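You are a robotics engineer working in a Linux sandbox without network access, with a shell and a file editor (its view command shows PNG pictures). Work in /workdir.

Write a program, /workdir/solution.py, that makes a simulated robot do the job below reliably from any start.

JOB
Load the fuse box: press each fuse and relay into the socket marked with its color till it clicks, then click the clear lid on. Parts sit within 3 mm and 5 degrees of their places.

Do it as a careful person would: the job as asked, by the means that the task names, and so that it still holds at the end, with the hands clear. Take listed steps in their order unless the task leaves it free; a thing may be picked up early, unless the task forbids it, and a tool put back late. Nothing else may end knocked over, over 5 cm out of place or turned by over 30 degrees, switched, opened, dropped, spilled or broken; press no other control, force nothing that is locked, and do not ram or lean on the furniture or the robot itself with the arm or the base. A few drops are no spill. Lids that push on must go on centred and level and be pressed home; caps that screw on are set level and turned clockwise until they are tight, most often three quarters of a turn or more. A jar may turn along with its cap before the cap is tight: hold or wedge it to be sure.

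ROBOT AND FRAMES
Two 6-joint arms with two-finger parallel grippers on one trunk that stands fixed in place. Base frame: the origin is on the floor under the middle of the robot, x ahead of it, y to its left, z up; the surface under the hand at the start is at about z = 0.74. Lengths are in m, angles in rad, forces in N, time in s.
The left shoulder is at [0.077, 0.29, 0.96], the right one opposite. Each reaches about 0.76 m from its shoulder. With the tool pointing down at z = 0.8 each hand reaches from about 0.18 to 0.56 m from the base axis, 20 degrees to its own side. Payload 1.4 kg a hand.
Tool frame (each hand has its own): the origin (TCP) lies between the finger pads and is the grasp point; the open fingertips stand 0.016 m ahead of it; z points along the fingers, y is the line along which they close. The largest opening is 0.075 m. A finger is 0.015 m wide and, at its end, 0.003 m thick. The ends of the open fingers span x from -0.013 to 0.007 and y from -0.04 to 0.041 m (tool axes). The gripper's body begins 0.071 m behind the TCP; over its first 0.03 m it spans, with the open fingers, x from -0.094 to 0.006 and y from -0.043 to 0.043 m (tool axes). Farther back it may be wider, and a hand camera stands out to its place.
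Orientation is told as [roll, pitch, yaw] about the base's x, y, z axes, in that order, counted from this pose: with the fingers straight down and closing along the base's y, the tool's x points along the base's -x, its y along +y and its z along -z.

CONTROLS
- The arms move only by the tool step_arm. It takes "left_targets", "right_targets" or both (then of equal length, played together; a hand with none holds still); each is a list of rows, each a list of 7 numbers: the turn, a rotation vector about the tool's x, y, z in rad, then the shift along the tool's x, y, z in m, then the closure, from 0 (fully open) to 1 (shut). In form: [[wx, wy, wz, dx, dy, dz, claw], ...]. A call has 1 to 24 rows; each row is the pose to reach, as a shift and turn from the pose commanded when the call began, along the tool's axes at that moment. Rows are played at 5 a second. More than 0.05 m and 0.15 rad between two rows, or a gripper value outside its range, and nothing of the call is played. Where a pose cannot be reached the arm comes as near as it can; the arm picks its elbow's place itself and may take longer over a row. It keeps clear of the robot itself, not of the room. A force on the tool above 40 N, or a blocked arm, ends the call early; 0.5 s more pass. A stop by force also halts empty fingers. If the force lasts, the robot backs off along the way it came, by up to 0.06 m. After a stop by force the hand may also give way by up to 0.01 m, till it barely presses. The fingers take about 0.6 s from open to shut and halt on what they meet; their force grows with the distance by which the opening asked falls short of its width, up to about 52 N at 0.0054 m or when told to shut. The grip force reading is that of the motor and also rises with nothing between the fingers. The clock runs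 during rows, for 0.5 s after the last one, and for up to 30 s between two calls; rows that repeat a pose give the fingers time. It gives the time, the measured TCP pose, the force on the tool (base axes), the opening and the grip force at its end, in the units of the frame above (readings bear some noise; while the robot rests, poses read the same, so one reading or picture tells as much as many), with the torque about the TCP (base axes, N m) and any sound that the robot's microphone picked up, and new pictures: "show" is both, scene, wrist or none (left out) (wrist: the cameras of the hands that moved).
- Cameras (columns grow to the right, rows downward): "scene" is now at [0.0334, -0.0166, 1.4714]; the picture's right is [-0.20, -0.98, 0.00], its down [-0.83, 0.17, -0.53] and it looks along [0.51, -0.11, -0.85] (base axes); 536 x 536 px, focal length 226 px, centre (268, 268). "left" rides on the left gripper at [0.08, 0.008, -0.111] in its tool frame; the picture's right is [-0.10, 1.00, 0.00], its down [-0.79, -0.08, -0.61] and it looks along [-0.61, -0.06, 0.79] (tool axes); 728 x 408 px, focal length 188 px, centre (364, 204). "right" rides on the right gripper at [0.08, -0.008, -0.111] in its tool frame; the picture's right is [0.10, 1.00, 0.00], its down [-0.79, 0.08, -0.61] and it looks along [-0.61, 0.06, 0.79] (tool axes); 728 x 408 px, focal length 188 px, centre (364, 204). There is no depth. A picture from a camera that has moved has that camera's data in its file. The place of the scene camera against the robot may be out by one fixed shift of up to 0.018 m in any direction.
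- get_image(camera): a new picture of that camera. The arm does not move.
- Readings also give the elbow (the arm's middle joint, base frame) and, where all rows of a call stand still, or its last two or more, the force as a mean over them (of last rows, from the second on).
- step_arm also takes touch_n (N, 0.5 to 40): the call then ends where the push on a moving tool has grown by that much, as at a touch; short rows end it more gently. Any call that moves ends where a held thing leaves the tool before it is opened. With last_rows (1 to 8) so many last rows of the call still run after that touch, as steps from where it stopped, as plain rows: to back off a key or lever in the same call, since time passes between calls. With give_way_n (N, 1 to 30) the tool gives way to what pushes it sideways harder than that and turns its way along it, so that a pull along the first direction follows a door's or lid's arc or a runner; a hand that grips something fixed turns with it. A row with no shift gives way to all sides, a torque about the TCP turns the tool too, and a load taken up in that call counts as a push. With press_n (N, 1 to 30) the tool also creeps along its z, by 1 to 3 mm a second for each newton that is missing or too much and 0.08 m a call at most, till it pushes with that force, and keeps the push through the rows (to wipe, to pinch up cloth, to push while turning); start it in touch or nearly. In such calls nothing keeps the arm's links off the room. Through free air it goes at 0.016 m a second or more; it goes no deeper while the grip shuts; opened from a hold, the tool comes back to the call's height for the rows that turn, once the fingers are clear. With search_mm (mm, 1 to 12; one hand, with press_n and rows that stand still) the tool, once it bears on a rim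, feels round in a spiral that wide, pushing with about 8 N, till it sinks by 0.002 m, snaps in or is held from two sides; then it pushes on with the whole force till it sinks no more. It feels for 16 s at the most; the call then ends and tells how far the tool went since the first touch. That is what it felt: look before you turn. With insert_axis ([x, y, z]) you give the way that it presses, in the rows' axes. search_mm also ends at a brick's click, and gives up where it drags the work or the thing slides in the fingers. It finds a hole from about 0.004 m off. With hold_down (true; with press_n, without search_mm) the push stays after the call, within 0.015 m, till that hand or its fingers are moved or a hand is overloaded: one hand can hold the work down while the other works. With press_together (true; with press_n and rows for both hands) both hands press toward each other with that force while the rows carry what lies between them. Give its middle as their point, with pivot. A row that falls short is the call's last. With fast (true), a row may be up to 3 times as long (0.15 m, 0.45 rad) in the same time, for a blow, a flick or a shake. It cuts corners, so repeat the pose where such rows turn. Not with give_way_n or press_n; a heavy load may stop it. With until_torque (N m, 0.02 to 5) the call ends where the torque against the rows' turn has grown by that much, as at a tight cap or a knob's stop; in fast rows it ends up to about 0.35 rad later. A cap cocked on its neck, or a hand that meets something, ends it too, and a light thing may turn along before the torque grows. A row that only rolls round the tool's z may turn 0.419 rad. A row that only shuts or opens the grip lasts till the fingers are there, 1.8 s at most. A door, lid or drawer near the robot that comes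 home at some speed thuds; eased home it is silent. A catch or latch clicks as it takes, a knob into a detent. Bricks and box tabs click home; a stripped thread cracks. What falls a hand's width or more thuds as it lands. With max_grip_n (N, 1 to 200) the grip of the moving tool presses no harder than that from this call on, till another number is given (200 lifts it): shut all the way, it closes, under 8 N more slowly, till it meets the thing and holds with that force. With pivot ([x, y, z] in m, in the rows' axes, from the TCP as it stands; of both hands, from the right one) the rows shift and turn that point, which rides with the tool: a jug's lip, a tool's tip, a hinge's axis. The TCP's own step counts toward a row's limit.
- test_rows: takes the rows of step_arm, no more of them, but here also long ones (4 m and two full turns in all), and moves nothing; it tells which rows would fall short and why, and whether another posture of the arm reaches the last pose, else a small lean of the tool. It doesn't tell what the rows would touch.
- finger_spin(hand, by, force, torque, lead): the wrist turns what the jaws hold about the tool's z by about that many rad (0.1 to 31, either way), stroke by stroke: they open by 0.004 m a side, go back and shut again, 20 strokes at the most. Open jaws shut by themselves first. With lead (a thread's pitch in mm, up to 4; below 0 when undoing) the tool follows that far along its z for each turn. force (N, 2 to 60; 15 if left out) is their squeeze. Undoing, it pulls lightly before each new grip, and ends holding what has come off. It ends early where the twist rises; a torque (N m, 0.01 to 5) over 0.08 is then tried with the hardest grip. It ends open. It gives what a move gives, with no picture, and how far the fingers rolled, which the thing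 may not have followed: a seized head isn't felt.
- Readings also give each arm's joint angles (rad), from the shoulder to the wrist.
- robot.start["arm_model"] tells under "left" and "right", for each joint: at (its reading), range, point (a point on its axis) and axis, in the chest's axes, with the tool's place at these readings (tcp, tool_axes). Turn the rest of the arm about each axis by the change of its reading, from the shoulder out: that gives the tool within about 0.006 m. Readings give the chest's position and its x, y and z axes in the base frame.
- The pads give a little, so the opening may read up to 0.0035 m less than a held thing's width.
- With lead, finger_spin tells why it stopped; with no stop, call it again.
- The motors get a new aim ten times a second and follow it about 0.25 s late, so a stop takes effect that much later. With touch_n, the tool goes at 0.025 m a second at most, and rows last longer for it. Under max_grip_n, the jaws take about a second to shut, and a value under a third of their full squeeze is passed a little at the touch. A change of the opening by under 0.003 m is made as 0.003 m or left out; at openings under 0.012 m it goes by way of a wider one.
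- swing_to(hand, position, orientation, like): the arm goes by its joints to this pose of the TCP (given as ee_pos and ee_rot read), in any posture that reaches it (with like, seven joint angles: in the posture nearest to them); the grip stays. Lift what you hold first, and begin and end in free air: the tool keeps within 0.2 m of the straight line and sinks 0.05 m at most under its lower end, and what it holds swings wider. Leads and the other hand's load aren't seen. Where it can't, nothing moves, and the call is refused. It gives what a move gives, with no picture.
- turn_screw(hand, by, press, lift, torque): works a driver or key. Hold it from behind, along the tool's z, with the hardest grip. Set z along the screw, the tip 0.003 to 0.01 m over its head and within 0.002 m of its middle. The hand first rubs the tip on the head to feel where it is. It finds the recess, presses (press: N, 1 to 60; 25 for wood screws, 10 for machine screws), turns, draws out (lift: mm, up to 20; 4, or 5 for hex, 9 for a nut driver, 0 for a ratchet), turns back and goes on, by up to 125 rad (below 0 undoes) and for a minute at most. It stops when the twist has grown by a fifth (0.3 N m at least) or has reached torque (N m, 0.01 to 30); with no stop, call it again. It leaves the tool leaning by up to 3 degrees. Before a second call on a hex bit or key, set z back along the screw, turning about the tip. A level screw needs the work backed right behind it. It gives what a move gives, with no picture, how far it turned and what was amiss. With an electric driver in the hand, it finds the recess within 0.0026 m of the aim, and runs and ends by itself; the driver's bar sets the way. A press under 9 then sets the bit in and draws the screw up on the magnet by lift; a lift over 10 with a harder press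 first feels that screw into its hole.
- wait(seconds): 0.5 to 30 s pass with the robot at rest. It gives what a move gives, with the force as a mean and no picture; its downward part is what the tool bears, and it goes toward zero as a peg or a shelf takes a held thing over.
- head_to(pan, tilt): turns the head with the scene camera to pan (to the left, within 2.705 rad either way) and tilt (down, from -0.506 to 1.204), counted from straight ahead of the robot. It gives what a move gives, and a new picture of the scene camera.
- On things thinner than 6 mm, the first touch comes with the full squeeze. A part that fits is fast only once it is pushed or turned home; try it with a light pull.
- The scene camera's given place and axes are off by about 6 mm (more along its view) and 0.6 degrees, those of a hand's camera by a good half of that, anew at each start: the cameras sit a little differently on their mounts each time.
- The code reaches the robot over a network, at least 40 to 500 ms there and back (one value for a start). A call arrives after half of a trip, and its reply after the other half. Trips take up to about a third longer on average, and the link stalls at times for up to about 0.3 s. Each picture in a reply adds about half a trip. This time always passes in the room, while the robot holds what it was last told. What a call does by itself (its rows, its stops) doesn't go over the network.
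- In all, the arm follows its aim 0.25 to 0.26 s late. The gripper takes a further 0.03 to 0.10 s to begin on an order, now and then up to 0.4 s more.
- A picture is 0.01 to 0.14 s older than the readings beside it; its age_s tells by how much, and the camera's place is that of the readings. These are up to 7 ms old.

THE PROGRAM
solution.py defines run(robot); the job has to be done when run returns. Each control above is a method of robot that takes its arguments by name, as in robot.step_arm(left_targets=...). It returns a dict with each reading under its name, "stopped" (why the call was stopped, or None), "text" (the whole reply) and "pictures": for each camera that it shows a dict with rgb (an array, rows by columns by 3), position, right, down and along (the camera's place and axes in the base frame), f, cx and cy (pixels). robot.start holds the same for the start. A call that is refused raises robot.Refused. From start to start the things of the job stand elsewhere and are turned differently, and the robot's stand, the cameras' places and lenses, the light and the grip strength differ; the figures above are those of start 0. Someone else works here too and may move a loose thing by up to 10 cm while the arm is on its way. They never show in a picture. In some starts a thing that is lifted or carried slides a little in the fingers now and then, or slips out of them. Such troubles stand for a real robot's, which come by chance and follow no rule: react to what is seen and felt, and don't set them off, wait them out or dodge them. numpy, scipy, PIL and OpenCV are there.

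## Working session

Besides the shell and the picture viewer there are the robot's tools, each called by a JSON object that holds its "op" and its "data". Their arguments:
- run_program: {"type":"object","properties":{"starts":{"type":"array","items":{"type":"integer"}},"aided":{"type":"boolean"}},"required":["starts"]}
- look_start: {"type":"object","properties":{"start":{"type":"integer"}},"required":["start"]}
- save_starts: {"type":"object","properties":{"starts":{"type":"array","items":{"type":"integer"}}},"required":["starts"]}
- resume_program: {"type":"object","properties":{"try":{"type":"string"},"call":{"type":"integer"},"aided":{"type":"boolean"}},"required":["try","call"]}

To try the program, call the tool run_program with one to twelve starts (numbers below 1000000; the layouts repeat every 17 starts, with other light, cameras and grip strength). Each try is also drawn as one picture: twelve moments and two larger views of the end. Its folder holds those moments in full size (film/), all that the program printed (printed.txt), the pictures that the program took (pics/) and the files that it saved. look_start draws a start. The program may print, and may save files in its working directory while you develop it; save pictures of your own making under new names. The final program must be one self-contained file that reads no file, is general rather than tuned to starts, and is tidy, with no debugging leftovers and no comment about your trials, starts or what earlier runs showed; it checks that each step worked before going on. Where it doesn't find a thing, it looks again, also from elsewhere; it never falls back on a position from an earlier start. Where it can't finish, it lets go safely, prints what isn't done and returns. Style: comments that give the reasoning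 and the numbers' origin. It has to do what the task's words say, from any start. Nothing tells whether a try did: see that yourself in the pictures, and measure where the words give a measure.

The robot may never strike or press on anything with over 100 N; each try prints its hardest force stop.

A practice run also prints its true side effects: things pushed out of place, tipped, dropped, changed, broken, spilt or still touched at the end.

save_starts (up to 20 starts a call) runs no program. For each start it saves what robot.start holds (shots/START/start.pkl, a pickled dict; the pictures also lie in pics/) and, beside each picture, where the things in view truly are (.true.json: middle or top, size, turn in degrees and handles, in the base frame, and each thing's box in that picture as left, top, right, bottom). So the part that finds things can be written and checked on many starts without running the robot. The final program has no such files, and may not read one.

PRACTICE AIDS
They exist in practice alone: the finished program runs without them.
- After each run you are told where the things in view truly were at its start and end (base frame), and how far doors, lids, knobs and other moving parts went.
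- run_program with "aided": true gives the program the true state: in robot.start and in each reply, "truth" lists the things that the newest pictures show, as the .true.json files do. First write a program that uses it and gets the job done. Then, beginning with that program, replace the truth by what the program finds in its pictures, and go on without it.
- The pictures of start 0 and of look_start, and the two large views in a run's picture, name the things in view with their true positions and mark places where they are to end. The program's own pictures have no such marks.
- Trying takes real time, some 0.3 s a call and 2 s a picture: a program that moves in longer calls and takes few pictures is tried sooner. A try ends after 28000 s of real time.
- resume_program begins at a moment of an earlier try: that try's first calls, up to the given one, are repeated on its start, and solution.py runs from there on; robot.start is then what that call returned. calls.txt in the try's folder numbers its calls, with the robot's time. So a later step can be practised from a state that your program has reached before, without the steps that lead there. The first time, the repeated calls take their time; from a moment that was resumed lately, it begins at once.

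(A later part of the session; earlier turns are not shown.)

```bash
cd /workdir; cat src/10_geometry.py src/20_equipment.py src/30_pictures.py
```

```text
"""Load the fuse box: eight fuses, three relays, then the clear lid."""
import contextlib
import functools
import itertools

import cv2
import numpy as np
from scipy import ndimage
from scipy.sparse.csgraph import dijkstra
from scipy.spatial import ConvexHull
from scipy.spatial.distance import cdist
from scipy.spatial.transform import Rotation

MM = 0.001
DEG = np.pi / 180
UP = np.array([0.0, 0.0, 1.0])


# ---------------------------------------------------------------- rigid motions
# Poses are 4 x 4 matrices; all helpers also take stacks of them.

def pose(rotation=np.eye(3), position=(0, 0, 0)):
    rotation, position = np.asarray(rotation, float), np.asarray(position, float)
    out = np.zeros(np.broadcast_shapes(rotation.shape[:-2], position.shape[:-1]) + (4, 4))
    out[..., :3, :3], out[..., :3, 3], out[..., 3, 3] = rotation, position, 1
    return out


def shift(position):
    return pose(position=position)


def turn(axis, angle):
    """Rotation about the x (0), y (1) or z (2) axis."""
    angle = np.asarray(angle, float)
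    i, j = (axis + 1) % 3, (axis + 2) % 3
    out = np.zeros(angle.shape + (4, 4))
    out[..., axis, axis] = out[..., 3, 3] = 1
    out[..., i, i] = out[..., j, j] = np.cos(angle)
    out[..., j, i], out[..., i, j] = np.sin(angle), -np.sin(angle)
    return out


def inv(frame):
    back = np.swapaxes(frame[..., :3, :3], -1, -2)
    return pose(back, -(back @ frame[..., :3, 3:])[..., 0])


def apply(frame, points):
    """Points (n, 3), given in a frame, as seen from outside it."""
    return points @ np.swapaxes(frame[..., :3, :3], -1, -2) + frame[..., None, :3, 3]


def twist(frame):
    """Rotation vector and shift of one pose."""
    return np.r_[Rotation.from_matrix(frame[:3, :3]).as_rotvec(), frame[:3, 3]]


def untwist(six):
    six = np.asarray(six, float)
    return pose(Rotation.from_rotvec(np.array(six[..., :3])).as_matrix(), six[..., 3:])


def norm(vectors):
    return np.linalg.norm(vectors, axis=-1)


def unit(vectors):
    return vectors / np.maximum(norm(vectors), 1e-12)[..., None]


def grid(*axes):
    """All combinations of the given values, one array for each axis."""
    return [a.ravel() for a in np.meshgrid(*axes, indexing="ij")]


# ---------------------------------------------------------------- arm kinematics
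# Link sizes and joint ranges are those of robot.start["arm_model"]. The six angles are:
# swivel, shoulder, elbow, wrist pitch, wrist side tilt, roll.

ARM_BASE = {"left": np.array([0.06, 0.3, 0.96]), "right": np.array([0.06, -0.3, 0.96])}
SHOULDER_OUT, UPPER_ARM, WRIST_LINK = 0.02, 0.264, 0.074
FOREARM, FOREARM_BEND = np.hypot(0.245, 0.06), np.arctan2(0.06, 0.245)
WRIST_TO_TCP = np.array([0.044, 0.0, 0.1663])
TOOL_DOWN = pose(np.diag([-1.0, 1.0, -1.0]))
# The elbow is kept 0.2 rad short of straight, where small shifts would need large turns.
JOINT_LOW = np.array([-1.6, -1.0, FOREARM_BEND + 0.2, -1.536, -1.536, -2.059])
JOINT_HIGH = np.array([1.6, 2.059, 2.9, 1.536, 1.536, 2.059])


def arm_points(side, q):
    """Elbow, wrist pitch joint and wrist centre."""
    swivel, shoulder, elbow, pitch = np.moveaxis(q[..., :4], -1, 0)
    out = np.stack([np.cos(swivel), np.sin(swivel), 0 * swivel], -1)
    point, points = ARM_BASE[side] + SHOULDER_OUT * out, []
    for length, lean in ((UPPER_ARM, shoulder), (FOREARM, shoulder + elbow - FOREARM_BEND),
                         (WRIST_LINK, shoulder + elbow + pitch)):
        point = point + length * (np.sin(lean)[..., None] * out + np.cos(lean)[..., None] * UP)
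        points.append(point)
    return points


def forward(side, q):
    frame = (turn(2, q[..., 0]) @ turn(1, q[..., 1:4].sum(-1) - np.pi) @ turn(0, q[..., 4])
             @ turn(2, q[..., 5]) @ TOOL_DOWN)
    frame[..., :3, 3] = arm_points(side, q)[2] + frame[..., :3, :3] @ WRIST_TO_TCP
    return frame


def inverse(side, tool):
    """Joint angles (elbow up) for tool poses; out of reach shows as an elbow out of range."""
    wrist = tool[..., :3, 3] - tool[..., :3, :3] @ WRIST_TO_TCP - ARM_BASE[side]
    swivel = np.arctan2(wrist[..., 1], wrist[..., 0])
    m = turn(2, -swivel) @ tool @ TOOL_DOWN
    pitch = np.arctan2(m[..., 0, 2], m[..., 2, 2])
    out = np.hypot(wrist[..., 0], wrist[..., 1]) - SHOULDER_OUT + WRIST_LINK * np.sin(pitch)
    up = wrist[..., 2] + WRIST_LINK * np.cos(pitch)
    cosine = (out ** 2 + up ** 2 - UPPER_ARM ** 2 - FOREARM ** 2) / (2 * UPPER_ARM * FOREARM)
    bend = np.arccos(np.clip(cosine, -1, 1))
    shoulder = np.arctan2(out, up) - np.arctan2(FOREARM * np.sin(bend), UPPER_ARM + FOREARM * np.cos(bend))
    elbow = bend + FOREARM_BEND
    return np.stack([swivel, shoulder, elbow, pitch + np.pi - shoulder - elbow,
                     -np.arcsin(np.clip(m[..., 1, 2], -1, 1)), np.arctan2(m[..., 1, 0], m[..., 1, 1])], -1)


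def joint_room(q):
    """How far the nearest joint is from its end; below 0 the pose is out of reach."""
    return np.minimum(q - JOINT_LOW, JOINT_HIGH - q).min(-1)


def jacobian(side, q):
    """Turn (rows 0-2) and shift (rows 3-5) of the TCP in base axes for each joint."""
    here, step = forward(side, q), 1e-6
    moved = forward(side, q + step * np.eye(6))
    spin = Rotation.from_matrix(moved[:, :3, :3] @ here[:3, :3].T).as_rotvec()
    return np.c_[spin, moved[:, :3, 3] - here[:3, 3]].T / step


def gravity_load(q):
    """Rough gravity torque (N m) on each joint; it only scales the sag that is calibrated."""
    def energy(angles):
        elbow, wrist, _ = arm_points("left", angles)
        hand = apply(forward("left", angles), np.array([[-0.035, 0, -0.11]]))[..., 0, :]
        return 9.81 * (1.2 * elbow[..., 2] + 0.95 * wrist[..., 2] + 0.9 * hand[..., 2])
    q = q[..., None, :]
    return (energy(q + 1e-5 * np.eye(6)) - energy(q)) / 1e-5


# ---------------------------------------------------------------- shapes

def corners(x, y, z):
    """Corners (m) of a box whose three ranges are given in mm."""
    return np.array(list(itertools.product(x, y, z)), float) * MM


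class Solid:
    """A union of convex pieces, for clearance and line-of-sight checks.

    `points` lie along its edges, `step` mm apart (one value, or one for each piece).
    """

    def __init__(self, *pieces, step=10):
        self.planes, points = [], []
        for piece, spacing in zip(pieces, np.broadcast_to(step, len(pieces))):
            planes = np.unique(ConvexHull(piece).equations.round(6), axis=0)
            touches = np.abs(piece @ planes[:, :3].T + planes[:, 3]) < 1e-5
            self.planes.append(planes.astype(np.float32))
            points += [np.linspace(piece[i], piece[j], 2 + int(norm(piece[i] - piece[j]) / (spacing * MM)))
                       for i, j in itertools.combinations(range(len(piece)), 2) if (touches[i] & touches[j]).sum() > 1]
        self.points = np.unique(np.vstack(points).round(6), axis=0)
        self.low, self.high = self.points.min(0), self.points.max(0)
        self.box = corners(*np.c_[self.low, self.high] / MM)

    def distance(self, points):
        """Lower bound of the distance to points in the solid's frame; below 0 inside."""
        flat = points.reshape(-1, 3).astype(np.float32).T
        gaps = [(p[:, :3] @ flat + p[:, 3:]).max(0) for p in self.planes]
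        return np.min(gaps, 0).reshape(points.shape[:-1])

    def entry(self, eye, points, grow=0.0):
        """How far along the way from the eye to each point the solid, grown by a margin, is met; or inf."""
        first, rays = np.full(len(points), np.inf), (points - eye).T.astype(np.float32)
        for p in self.planes:
            start = (p[:, :3] @ eye + p[:, 3] - grow).astype(np.float32)[:, None]
            rate = p[:, :3] @ rays
            cross = -start / np.where(np.abs(rate) < 1e-9, 1e-9, rate)
            enter = np.where(rate < 0, cross, 0).max(0)
            first = np.where(enter < np.where(rate < 0, np.inf, cross).min(0), np.minimum(enter, first), first)
        return first


def entries(eye, points, things, grow=0.0):
    """The first entry into any of some (pose, solid) things, as for a single solid."""
    first = np.full(len(points), np.inf)
    rays = unit(points - eye)
    for frame, solid in things:
        middle, back = apply(frame, solid.box).mean(0) - eye, inv(frame)
        near = np.flatnonzero(middle @ middle - (rays @ middle) ** 2 < (norm(solid.high - solid.low) / 2 + 0.005) ** 2)
        if len(near):
            first[near] = np.minimum(first[near], solid.entry(apply(back, eye[None])[0], apply(back, points[near]), grow))
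    return first


def within(points, low, high):
    return ((points > low) & (points < high)).all(-1)


def clearance(points, things, limit=0.03):
    """Least distance (up to a limit) from each set of points (..., n, 3) to (pose, solid) things."""
    flat = points.reshape(-1, 3).astype(np.float32)
    gaps = np.full(len(flat), limit, np.float32)
    for frame, solid in things:
        box = apply(frame, solid.box)
        low, high = box.min(0) - limit, box.max(0) + limit
        near = np.flatnonzero((flat[:, 2] < high[2]) & (flat[:, 1] < high[1]) & (flat[:, 1] > low[1]))
        near = near[within(flat[near], low, high)]
        if len(near):
            gaps[near] = np.minimum(gaps[near], solid.distance(apply(inv(frame), flat[near])))
    return gaps.reshape(points.shape[:-1]).min(-1)


def separation(frames, solid, things, limit=0.03):
    """Least distance (up to a limit) between the things and a solid in each of a stack of poses."""
    others, gaps = np.vstack([apply(frame, thing.points) for frame, thing in things]), []
    for i in range(0, len(frames), 200):
        chunk = frames[i:i + 200]
        points = apply(chunk, solid.points)
        near = others[within(others, points.min((0, 1)) - limit, points.max((0, 1)) + limit)]
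        gaps.append(clearance(points, things, limit))
        if len(near):
            gaps[-1] = np.minimum(gaps[-1], clearance(apply(inv(chunk), near), [(np.eye(4), solid)], limit))
    return np.concatenate(gaps + [[]])


# The hand in its tool frame (mm). The tip is as the task gives it; the rest was measured in
# pictures from the other hand: a finger is a wedge, straight on the camera's side (+x) and
# flaring at 45 degrees on the other. Rows: z, least x, thickness.
FINGER_FRONT, FINGER_TIP, FULL_OPENING = 7, 16, 0.075
FINGER_PROFILE = [(16, -11, 3), (-10, -31, 7.5), (-31, -52, 15), (-52, -97, 24), (-71, -97, 26)]
HAND_PIECES = [corners((-100, 10), (-50, 50), (-84, -52)),           # body and finger racks
               corners((-75, -13), (-31, 31), (-140, -84)),          # grip motor
               corners((-110, 22), (-66, 66), (-270, -135)),         # wrist motors, at any roll
               corners((-15, 75), (-12, 12), (-117, -105)),          # camera stalk
               np.array([(x, y, z) for x, z in ((88, -103), (105, -124), (88, -137), (71, -116))
                         for y in (-30, 30)]) * MM]                  # camera
LINK_RADIUS = 0.045
LINK = Solid(corners((-40, 40), (-40, 40), (-30, 290)), step=40)
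BODY = Solid(*HAND_PIECES, step=25)


@functools.cache
def hand_solid(opening_mm, count, stroke_mm=0):
    fingers, pieces = [], HAND_PIECES[:count]
    for sign, cuts in itertools.product((1, -1), zip(FINGER_PROFILE, FINGER_PROFILE[1:])):
        fingers.append(np.vstack([corners((back, FINGER_FRONT), sign * (opening_mm / 2 + np.array([0, thick + stroke_mm])), (z,))
                                  for z, back, thick in cuts]))
    return Solid(*fingers, *pieces, step=[5, 12, 25, 40] * 2 + [25] * len(pieces))


def hand_shape(opening, count=len(HAND_PIECES), stroke=0.0):
    """The fingers with the room that each needs to open by a stroke, and so many of the hand's other pieces."""
    return hand_solid(round(float(opening) / MM), count, round(float(stroke) / MM))
# ---------------------------------------------------------------- the equipment
# Sizes (mm) were measured in the hand cameras' pictures. The bench frame has its origin in
# the middle of the panel's top, x away from the robot and y to the left. Where the bench
# stands is found in the pictures.

MAT_Z, BOARD_Z, HOLDER_Z, LEDGE_Z = -55, -40, -26, -10
BOARD = ((-110, 190), (-340, 340), (MAT_Z, BOARD_Z))
HOLDER = ((-87.3, 126), (180, 332.5), (BOARD_Z, HOLDER_Z))
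PANEL = ((-55, 55), (-117, 117), (BOARD_Z, 0))
NAME_PLATE = ((-104, -87.5), (-84.5, 84.5))
HANDLE, COVER = ((-7, 7), (-30, 30), (-9, 9)), ((-59, 59), (-121, 121), (-53, -9))        # of the lid, in its own frame
HOLDER_SLOTS = {"fuse": [(x, y) for x in (-60, 10) for y in (201, 238, 275, 312)],
                "relay": [(92, y) for y in (200, 256, 312)], "lid": []}
FUSE_COLOURS = {"yellow": (215, 175, 35), "green": (55, 135, 70), "orange": (215, 90, 35),
                "red": (200, 62, 62), "blue": (70, 105, 205), "brown": (125, 82, 66),
                "white": (240, 240, 240), "purple": (140, 75, 195)}
RELAY_COLOURS = {"horn": (150, 150, 153), "fan": (55, 180, 165), "pump": (235, 118, 158)}
SURFACE_COLOURS = {"mat": (84, 98, 83), "board": (205, 183, 143), "holder": (127, 93, 70)}
PANEL_GREY = np.array([60.0, 60.0, 60.0])
FUSE_ROWS, RELAY_ROWS = (3.5 - np.arange(8)) * 27, (1 - np.arange(3)) * 70
FUSE_SLOT_X, RELAY_SLOT_X = -17.5, 31.6

FIXTURES = Solid(corners(*BOARD), corners(*HOLDER), corners(*PANEL),
                 corners((-59, 59), (-121, 121), (BOARD_Z, LEDGE_Z)),      # ledge for the lid
                 corners((-68, 68), (-142, 142), (BOARD_Z, -33)),          # foot plate
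                 corners((-79, 79), (-101, 101), (BOARD_Z, -34)),          # stops round it
                 corners((-42, 42), (-155, 155), (BOARD_Z, -34)),
                 corners((-27, 27), (117, 136), (BOARD_Z, -18)), step=15)  # terminal studs
MAT = Solid(corners((-900, 900), (-1500, 1500), (-300, MAT_Z)), step=9999)
# The instruction leaflet (A3) stands right behind the board and leans back by 30 degrees.
LEAFLET = Solid(np.vstack([corners((203, 440), (-214, 214), (MAT_Z,)),
                           corners((354, 440), (-214, 214), (208,))]), step=25)
# In the base frame: the beam that carries the arms, the head's post, and the far ends of the
# table, where other papers stand.
ROOM = Solid(corners((-300, 170), (-900, 900), (600, 905)), corners((-150, 90), (-70, 70), (900, 1600)),
             corners((-300, 1300), (600, 1200), (600, 1300)), step=200)


def surface_height(points):
    """Height of the mat, board, holder or panel under bench points."""
    height = np.full(points.shape[:-1], MAT_Z * MM)
    for box in np.array([BOARD, HOLDER, PANEL]) * MM:
        height[within(points[..., :2], *box[:2].T)] = box[2, 1]
    return height


class Edges:
    """Points along straight edges, each with the outward normals of its two faces.

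    An edge is part of the outline when just one of its faces is turned to the camera.
    `contrast` is the expected colour step inward, or zero where it is to be read off.
    """

    def __init__(self, rows):
        self.rows = np.asarray(rows, float).reshape(-1, 6, 3)
< truncated lines 318-346 >
...p.array([(x[0], y[0], z), (x[1], y[0], z), (x[1], y[1], z), (x[0], y[1], z)], float)
    return sum((line_edges(a, b, step, np.cross(UP, unit(b - a)), contrast=contrast)
                for a, b in zip(ring, np.roll(ring, -1, 0))), Edges([]))


def box_edges(box, step):
    edges, box, axes = Edges([]), np.array(box, float), np.eye(3)
    for k, a, b in itertools.product(range(3), (0, 1), (0, 1)):
        i, j = (k + 1) % 3, (k + 2) % 3
        face, other = axes[i] * (2 * a - 1), axes[j] * (2 * b - 1)
        foot = axes[i] * box[i, a] + axes[j] * box[j, b]
        edges += line_edges(foot + axes[k] * box[k, 0], foot + axes[k] * box[k, 1], step,
                            -face - other, face, other)
    return edges


def panel_marks():
    """The colour marks' edges, and spots of known colour for finding the panel at all."""
    edges, spots = Edges([]), []
    for y, colour in zip(FUSE_ROWS, FUSE_COLOURS.values()):
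        edges += mark_edges((-52, -35.4), (y - 11.75, y + 11.75), 0, 5, colour - PANEL_GREY)
        spots += [(-43.7 + dx, y + dy, *colour) for dx in (-6, 6) for dy in (-9, 0, 9)]
        spots += [(x, y - 7, *PANEL_GREY) for x in (-30, -18, -6)]
    for y, colour in zip(RELAY_ROWS, RELAY_COLOURS.values()):
        edges += mark_edges((2.7, 50.4), (y - 18.3, y + 18.3), 0, 6, colour - PANEL_GREY)
        edges += mark_edges((16.3, 46.8), (y - 15.15, y + 15.15), 0, 6, PANEL_GREY - colour)
        spots += [(x, y + dy, *colour) for x in (9, 31) for dy in (-16.5, 16.5)]
        spots += [(x, y, *colour) for x in (3.5, 15, 48.5)] + [(31, y + dy, *PANEL_GREY) for dy in (-27, 0, 27)]
    spots = np.array(spots)
    return edges, np.c_[spots[:, :2] * MM, 0 * spots[:, 0]], spots[:, 2:]


PANEL_EDGES, PANEL_SPOTS, PANEL_SPOT_COLOURS = panel_marks()
BENCH_EDGES = box_edges(BOARD, 12) + box_edges(HOLDER, 12) + mark_edges(*NAME_PLATE, BOARD_Z, 12, (-1, -1, -1))


def finger_edges():
    """Outline of the fully open fingers as their own camera sees it."""
    edges = Edges([])
    for sign in (1, -1):
        y = sign * FULL_OPENING / 2 / MM
        edges += line_edges((-10.1, y, 8), (-32.6, y, -22), 4, (0, sign, 0))
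        edges += line_edges((7, y + sign * 1.4, 15), (7, y + sign * 5.9, -8), 3, (0, -sign, 0))
        edges += line_edges((7, y + sign * 5.5, -10), (7, y + sign * 14.4, -31), 4, (0, -sign, 0))
    return edges


FINGER_EDGES = finger_edges()


class Part:
    """A fuse, a relay or the lid. Its frame is the panel's when it is seated, moved to the middle of its body.

    The body is what the fingers take, so for the lid it is the handle; the cover hangs under it like a pin.
    """

    def __init__(self, name, kind, slot):
        self.name, self.kind = name, kind
        # `lookalikes` are the turns that leave the bare body looking the same, or within 2.5 mm of it.
        # `prints` pair each printed zone with the face round it; a relay's name runs across the slots.
        self.ink = -1 if name in ("yellow", "orange", "white", "horn", "pump") else 1
        if kind == "fuse":
            half, length, self.lookalikes = np.array([14.3, 4.4, 10.7]), 12.5, turn(0, [0, np.pi])
            pins = [((x - 3.7, x + 3.7), (-0.4, 0.4)) for x in (-7.9, 7.9)]
            self.prints = [(corners((-7, 7), (y,), (-4.5, 4.5)), corners((-12.5, 12.5), (y,), (-8.5, 8.5))) for y in (-4.45, 4.45)]
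            self.prints.append((corners((-4.5, 4.5), (-2.5, 2.5), (half[2],)), corners((-12.5, 12.5), (-2.5, 2.5), (half[2],))))
        elif kind == "relay":
            half, length = np.array([14.0, 14.0, 13.0]), 11.1
            tips = np.vstack([turn(0, np.arange(4) * np.pi / 2), turn(1, [-np.pi / 2, np.pi / 2])])
            self.lookalikes = np.vstack([tips, tips @ turn(2, np.pi / 2)])
            pins = [((x - 3, x + 3), (y - 0.4, y + 0.4)) for x in (-6.85, 6.85) for y in (-8, 8)]
            self.prints = [(corners((-2.5, 2.5), (-10, 10), (half[2],)), corners((-10, 10), (-10, 10), (half[2],)))]
        else:
            half, length, pins = np.array(HANDLE)[:, 1], np.ptp(COVER[2]), [COVER[:2]]
        box, step, pins = corners(*np.c_[-half, half]), half.max() / 2.4, [(x, y, (-half[2] - length, -half[2])) for x, y in pins]
        self.pins, self.rounding = [corners(*pin) for pin in pins], {"fuse": 0.5, "relay": 1.6, "lid": 3.3}[kind] * MM
        self.edges = box_edges(np.c_[-half, half], step / 4), sum((box_edges(pin, length / 6) for pin in pins), Edges([]))
        self.half, self.body = half * MM, Solid(box, step=step)
        self.solid = Solid(box, *self.pins, step=[step] + [13] * len(pins))
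        self.span = (self.body if kind == "lid" else self.solid).points       # what the fingers can shut on
        self.tip = np.array([[0, 0, -half[2] - length]]) * MM
        self.depth = (-LEDGE_Z if kind == "lid" else length) * MM             # how far the tip goes under the panel's top
        self.socket = shift(np.array([*slot, 0]) * MM - self.tip[0] - self.depth * UP)       # seated, in the panel's frame
        self.pose = self.taken_from = None                            # in the bench frame, or in the hand that holds it
        self.seated, self.clicked, self.presses = False, False, 0
        self.fit = 0.0                                                # how clearly it last showed
        self.visits, self.decoys = 0, []                              # times found at this place; where it turned out not to be

    def __str__(self):
        return f"{self.name} {self.kind}"

    def outlines(self, eye):
        """The edges of the body and of the pins that stand out for an eye in the part's frame."""
        body, pins = self.edges
        if self.kind == "lid":
            return body.outline(eye, self.rounding), pins.outline(eye, 1.3 * MM)
        body, pins = (edges[np.isinf(self.solid.entry(eye, edges.points - MM * edges.inward))] for edges in self.edges)
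        # Blades that are seen edge-on are thinner than a pixel's blur.
        return body.outline(eye, self.rounding), pins.outline(eye) if abs(unit(eye)[1]) > 0.4 else Edges([])


def all_parts():
    return ([Part(name, "fuse", (FUSE_SLOT_X, y)) for name, y in zip(FUSE_COLOURS, FUSE_ROWS)]
            + [Part(name, "relay", (RELAY_SLOT_X, y)) for name, y in zip(RELAY_COLOURS, RELAY_ROWS)]
            + [Part("clear", "lid", (0, 0))])
# ---------------------------------------------------------------- pictures

RANDOM = np.random.default_rng(0)


class View:
    """One hand-camera picture; `camera` is its pose in the bench frame.

    `hands` are the robot's own shapes that may hide things, with poses in the camera's frame.
    """

    def __init__(self, picture, side):
        self.rgb, self.side = np.ascontiguousarray(picture["rgb"], np.uint8), side
        self.focal, self.centre = picture["f"], np.array([picture["cx"], picture["cy"]])
        self.size = np.array(self.rgb.shape[1::-1])
        self.camera, self.hands, self.cast = np.eye(4), [], np.zeros(2)

    @property
    def smooth(self):
        return cv2.GaussianBlur(self.rgb, (0, 0), 0.6).astype(np.float32)

    def pixels(self, points):
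        """Pixel places of points in the camera's frame."""
        return points[..., :2] / np.maximum(points[..., 2:], 1e-3) * self.focal + self.centre

    def project(self, points):
        return self.pixels((points - self.camera[:3, 3]) @ self.camera[:3, :3])

    def sees(self, points, things=(), grow=0.003):
        """Whether bench points are in the picture and hidden by no hand and none of the things."""
        spot = self.project(points)
        seen = ((spot > 5) & (spot < self.size - 5)).all(1)
        hands = [(self.camera @ frame, solid) for frame, solid in self.hands]
        for items, margin in ((hands, grow), (things, -0.0015)):
            seen[seen] = entries(self.camera[:3, 3], points[seen], items, margin) > 1
        return seen


def sample(image, pixels):
    """Bilinear samples (..., channels) of a float image; pixel centres lie at halves."""
    flat = pixels.reshape(-1, 2).astype(np.float32) - 0.5
    padded = np.vstack([flat, np.zeros((1024 - len(flat) % 1024, 2), np.float32)]).reshape(-1, 1024, 2)
    values = cv2.remap(image, padded, None, cv2.INTER_LINEAR, borderMode=cv2.BORDER_REPLICATE)
    return values.reshape(padded.shape[0] * 1024, -1)[:len(flat)].reshape(pixels.shape[:-1] + (-1,))


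def maximise(score, start, spread, first=2000, rounds=8, crowd=400, elite=12):
    """Random search: scatter round the start, then ever closer round the best tries.

    `spread` is a matrix whose rows are the standard steps; `score` rates a stack of tries.
    """
    best = np.atleast_2d(start)
    for k in range(rounds):
        count, width = (first, 1.0) if k == 0 else (crowd, 0.45 * 0.68 ** (k - 1))
        steps = RANDOM.normal(size=(count, len(spread))) @ spread
        tries = np.vstack([best, best[RANDOM.integers(len(best), size=count)] + width * steps])
        values = np.concatenate([score(tries[i:i + 2000]) for i in range(0, len(tries), 2000)])
        best = tries[np.argsort(-values)[:max(2, elite - k)]]
    return best[0], values.max()


def edge_pixels(view, thing, edges):
    """Where edges show for a pose in the camera's frame, with directions along and inward."""
    spot = view.pixels(apply(thing, edges.points))
    along = unit(view.pixels(apply(thing, edges.points + 1e-4 * edges.along)) - spot)
    across = np.c_[-along[:, 1], along[:, 0]]
    inside = view.pixels(apply(thing, edges.points + 1e-4 * edges.inward)) - spot
    return spot, along, across * np.sign((inside * across).sum(1))[:, None]


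def edge_strength(image, blur):
    """For each pixel, the squared slope of the log colours along x, mixed, and along y."""
    logs = np.log(cv2.GaussianBlur(image, (0, 0), blur) + 20)
    dx, dy = (cv2.Sobel(logs, -1, *order, scale=blur / 8) for order in ((1, 0), (0, 1)))
    return np.dstack([(dx * dx).sum(2), 2 * (dx * dy).sum(2), (dy * dy).sum(2)])


def align_edges(shown, covariance):
    """The change of a thing's pose, within its uncertainty, that lays the most edges on edges of the pictures.

    `shown` lists (view, edge strength, the thing's pose in that camera's frame, edges).
    """
    spread, facings = np.linalg.cholesky(covariance).T, []
    for view, _, thing, edges in shown:
        x, y = edge_pixels(view, thing, edges)[2].T
        facings.append(np.c_[x * x, x * y, y * y].astype(np.float32))

    def score(steps):
        changes = untwist(steps @ spread)
        slopes = np.hstack([(sample(strength, view.pixels(apply(thing @ changes, edges.points))) * facing).sum(-1)
                            for (view, strength, thing, edges), facing in zip(shown, facings)])
        return np.tanh(np.sqrt(np.maximum(slopes, 0)) / 0.25).mean(1) - 0.002 * (steps ** 2).sum(1)

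    return untwist(maximise(score, np.zeros(6), 1.3 * np.eye(6), first=2000, crowd=200)[0] @ spread)


def measure_edges(view, image, thing, edges, reach):
    """Look for each edge within `reach` pixels of where a pose (in the camera's frame) puts it.

    Returns the offsets found (pixels, inward), their change with the pose's twist, and which
    edges showed clearly.
    """
    points = apply(thing, edges.points)
    spot, along, across = edge_pixels(view, thing, edges)
    steps = np.arange(-reach - 1.5, reach + 1.51, 0.25)
    lines = spot[:, None] + steps[:, None] * across[:, None]
    profile = (sample(image, lines + 0.6 * along[:, None]) + sample(image, lines - 0.6 * along[:, None])) / 2
    # A step that only darkens the background is most likely a shadow, so it counts less.
    outer, inner = profile[:, :5].mean(1), profile[:, -5:].mean(1)
    step = inner - outer
    step -= 0.6 * (step * unit(outer)).sum(1, keepdims=True) * unit(outer)
    step = np.where(edges.contrast.any(1, keepdims=True), edges.contrast, step)
    slope = 4 * ndimage.gaussian_filter1d((profile * unit(step)[:, None]).sum(-1), 2, axis=1, order=1)
    peaks = (slope[:, 1:-1] >= slope[:, :-2]) & (slope[:, 1:-1] > slope[:, 2:])
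    k = 1 + (peaks * slope[:, 1:-1] * np.exp(-0.5 * (steps[1:-1] / reach) ** 2)).argmax(1)
    before, top, after = (slope[np.arange(len(k)), k + d] for d in (-1, 0, 1))
    offset = steps[k] + 0.125 * (before - after) / np.minimum(before - 2 * top + after, -1e-6)
    clear = (top > 4) & (np.abs(offset) < reach)
    push = np.c_[across, -(across * points[:, :2]).sum(1) / points[:, 2]] * view.focal / points[:, 2:]
    push = push @ thing[:3, :3]
    return offset, np.c_[np.cross(edges.points, push), push], clear


def edge_system(offset, slope, clear, reach, noise):
    """Boil edge offsets down to six unit-noise equations (rows, misfit) for the pose's twist.

    Blur and glare may fatten or thin a whole outline by some 0.3 pixels. That must not be
    taken for a change of distance, so it is an unknown of its own, and is eliminated.
    """
    weight = clear / (1 + (offset / (0.35 * reach)) ** 2) / noise
    system = np.c_[np.ones(len(offset)), slope, offset] * weight[:, None]
    root = np.linalg.qr(np.vstack([system, np.diag([1 / 0.3] + [1e-6] * 7)]), mode="r")
    return root[1:7, 1:7], root[1:7, 7]


def find_panel(view, image, panel, covariance, things):
    """The panel's pose in the camera's frame, sought within the given uncertainty; or None."""
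    vague = np.sqrt(covariance[3:, 3:].trace()) > 0.04
    seen = view.sees(apply(view.camera @ panel, PANEL_SPOTS), things) | vague
    if seen.sum() < 40:
        return None
    # Logarithms turn shadows into offsets, which the local mean brightness then takes out.
    logs = np.log(cv2.GaussianBlur(image, (0, 0), 1.2) + 15)
    bright = logs.mean(2)
    logs -= (bright + cv2.GaussianBlur(bright, (0, 0), 8))[..., None] / 2
    wanted = np.log(PANEL_SPOT_COLOURS[seen] + 15).astype(np.float32)
    wanted -= wanted.mean(1, keepdims=True) / 2
    wanted -= wanted.mean(0)

    def correlation(twists):
        colours = sample(logs, view.pixels(apply(panel @ untwist(twists), PANEL_SPOTS[seen])))
        colours -= colours.mean(1, keepdims=True)
        return (colours * wanted).sum((1, 2)) / (np.linalg.norm(colours, axis=(1, 2)) + 0.5)

    spread = np.linalg.cholesky(1.5 * covariance + np.diag([0.005] * 3 + [0.0015] * 3) ** 2).T
    best, _ = maximise(correlation, np.zeros(6), spread, first=60000 if vague else 1500, crowd=200)
    if vague:
        best, _ = maximise(correlation, best, np.diag([0.07] * 3 + [0.006] * 3), first=3000)
    edges = PANEL_EDGES[view.sees(apply(view.camera @ panel, PANEL_EDGES.points), things) | vague]
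    panel = panel @ untwist(best)
    for reach in (3.0, 2.5, 2.0, 1.5, 1.5):
        offset, slope, clear = measure_edges(view, image, panel, edges, reach)
        rows, misfit = edge_system(offset, slope, clear, reach, 0.7)
        damped = np.vstack([rows, np.linalg.inv(spread).T])
        panel = panel @ untwist(np.linalg.lstsq(damped, np.r_[misfit, np.zeros(6)], rcond=None)[0])
    return panel if np.mean(clear & (np.abs(offset) < 0.8)) > 0.6 else None
```

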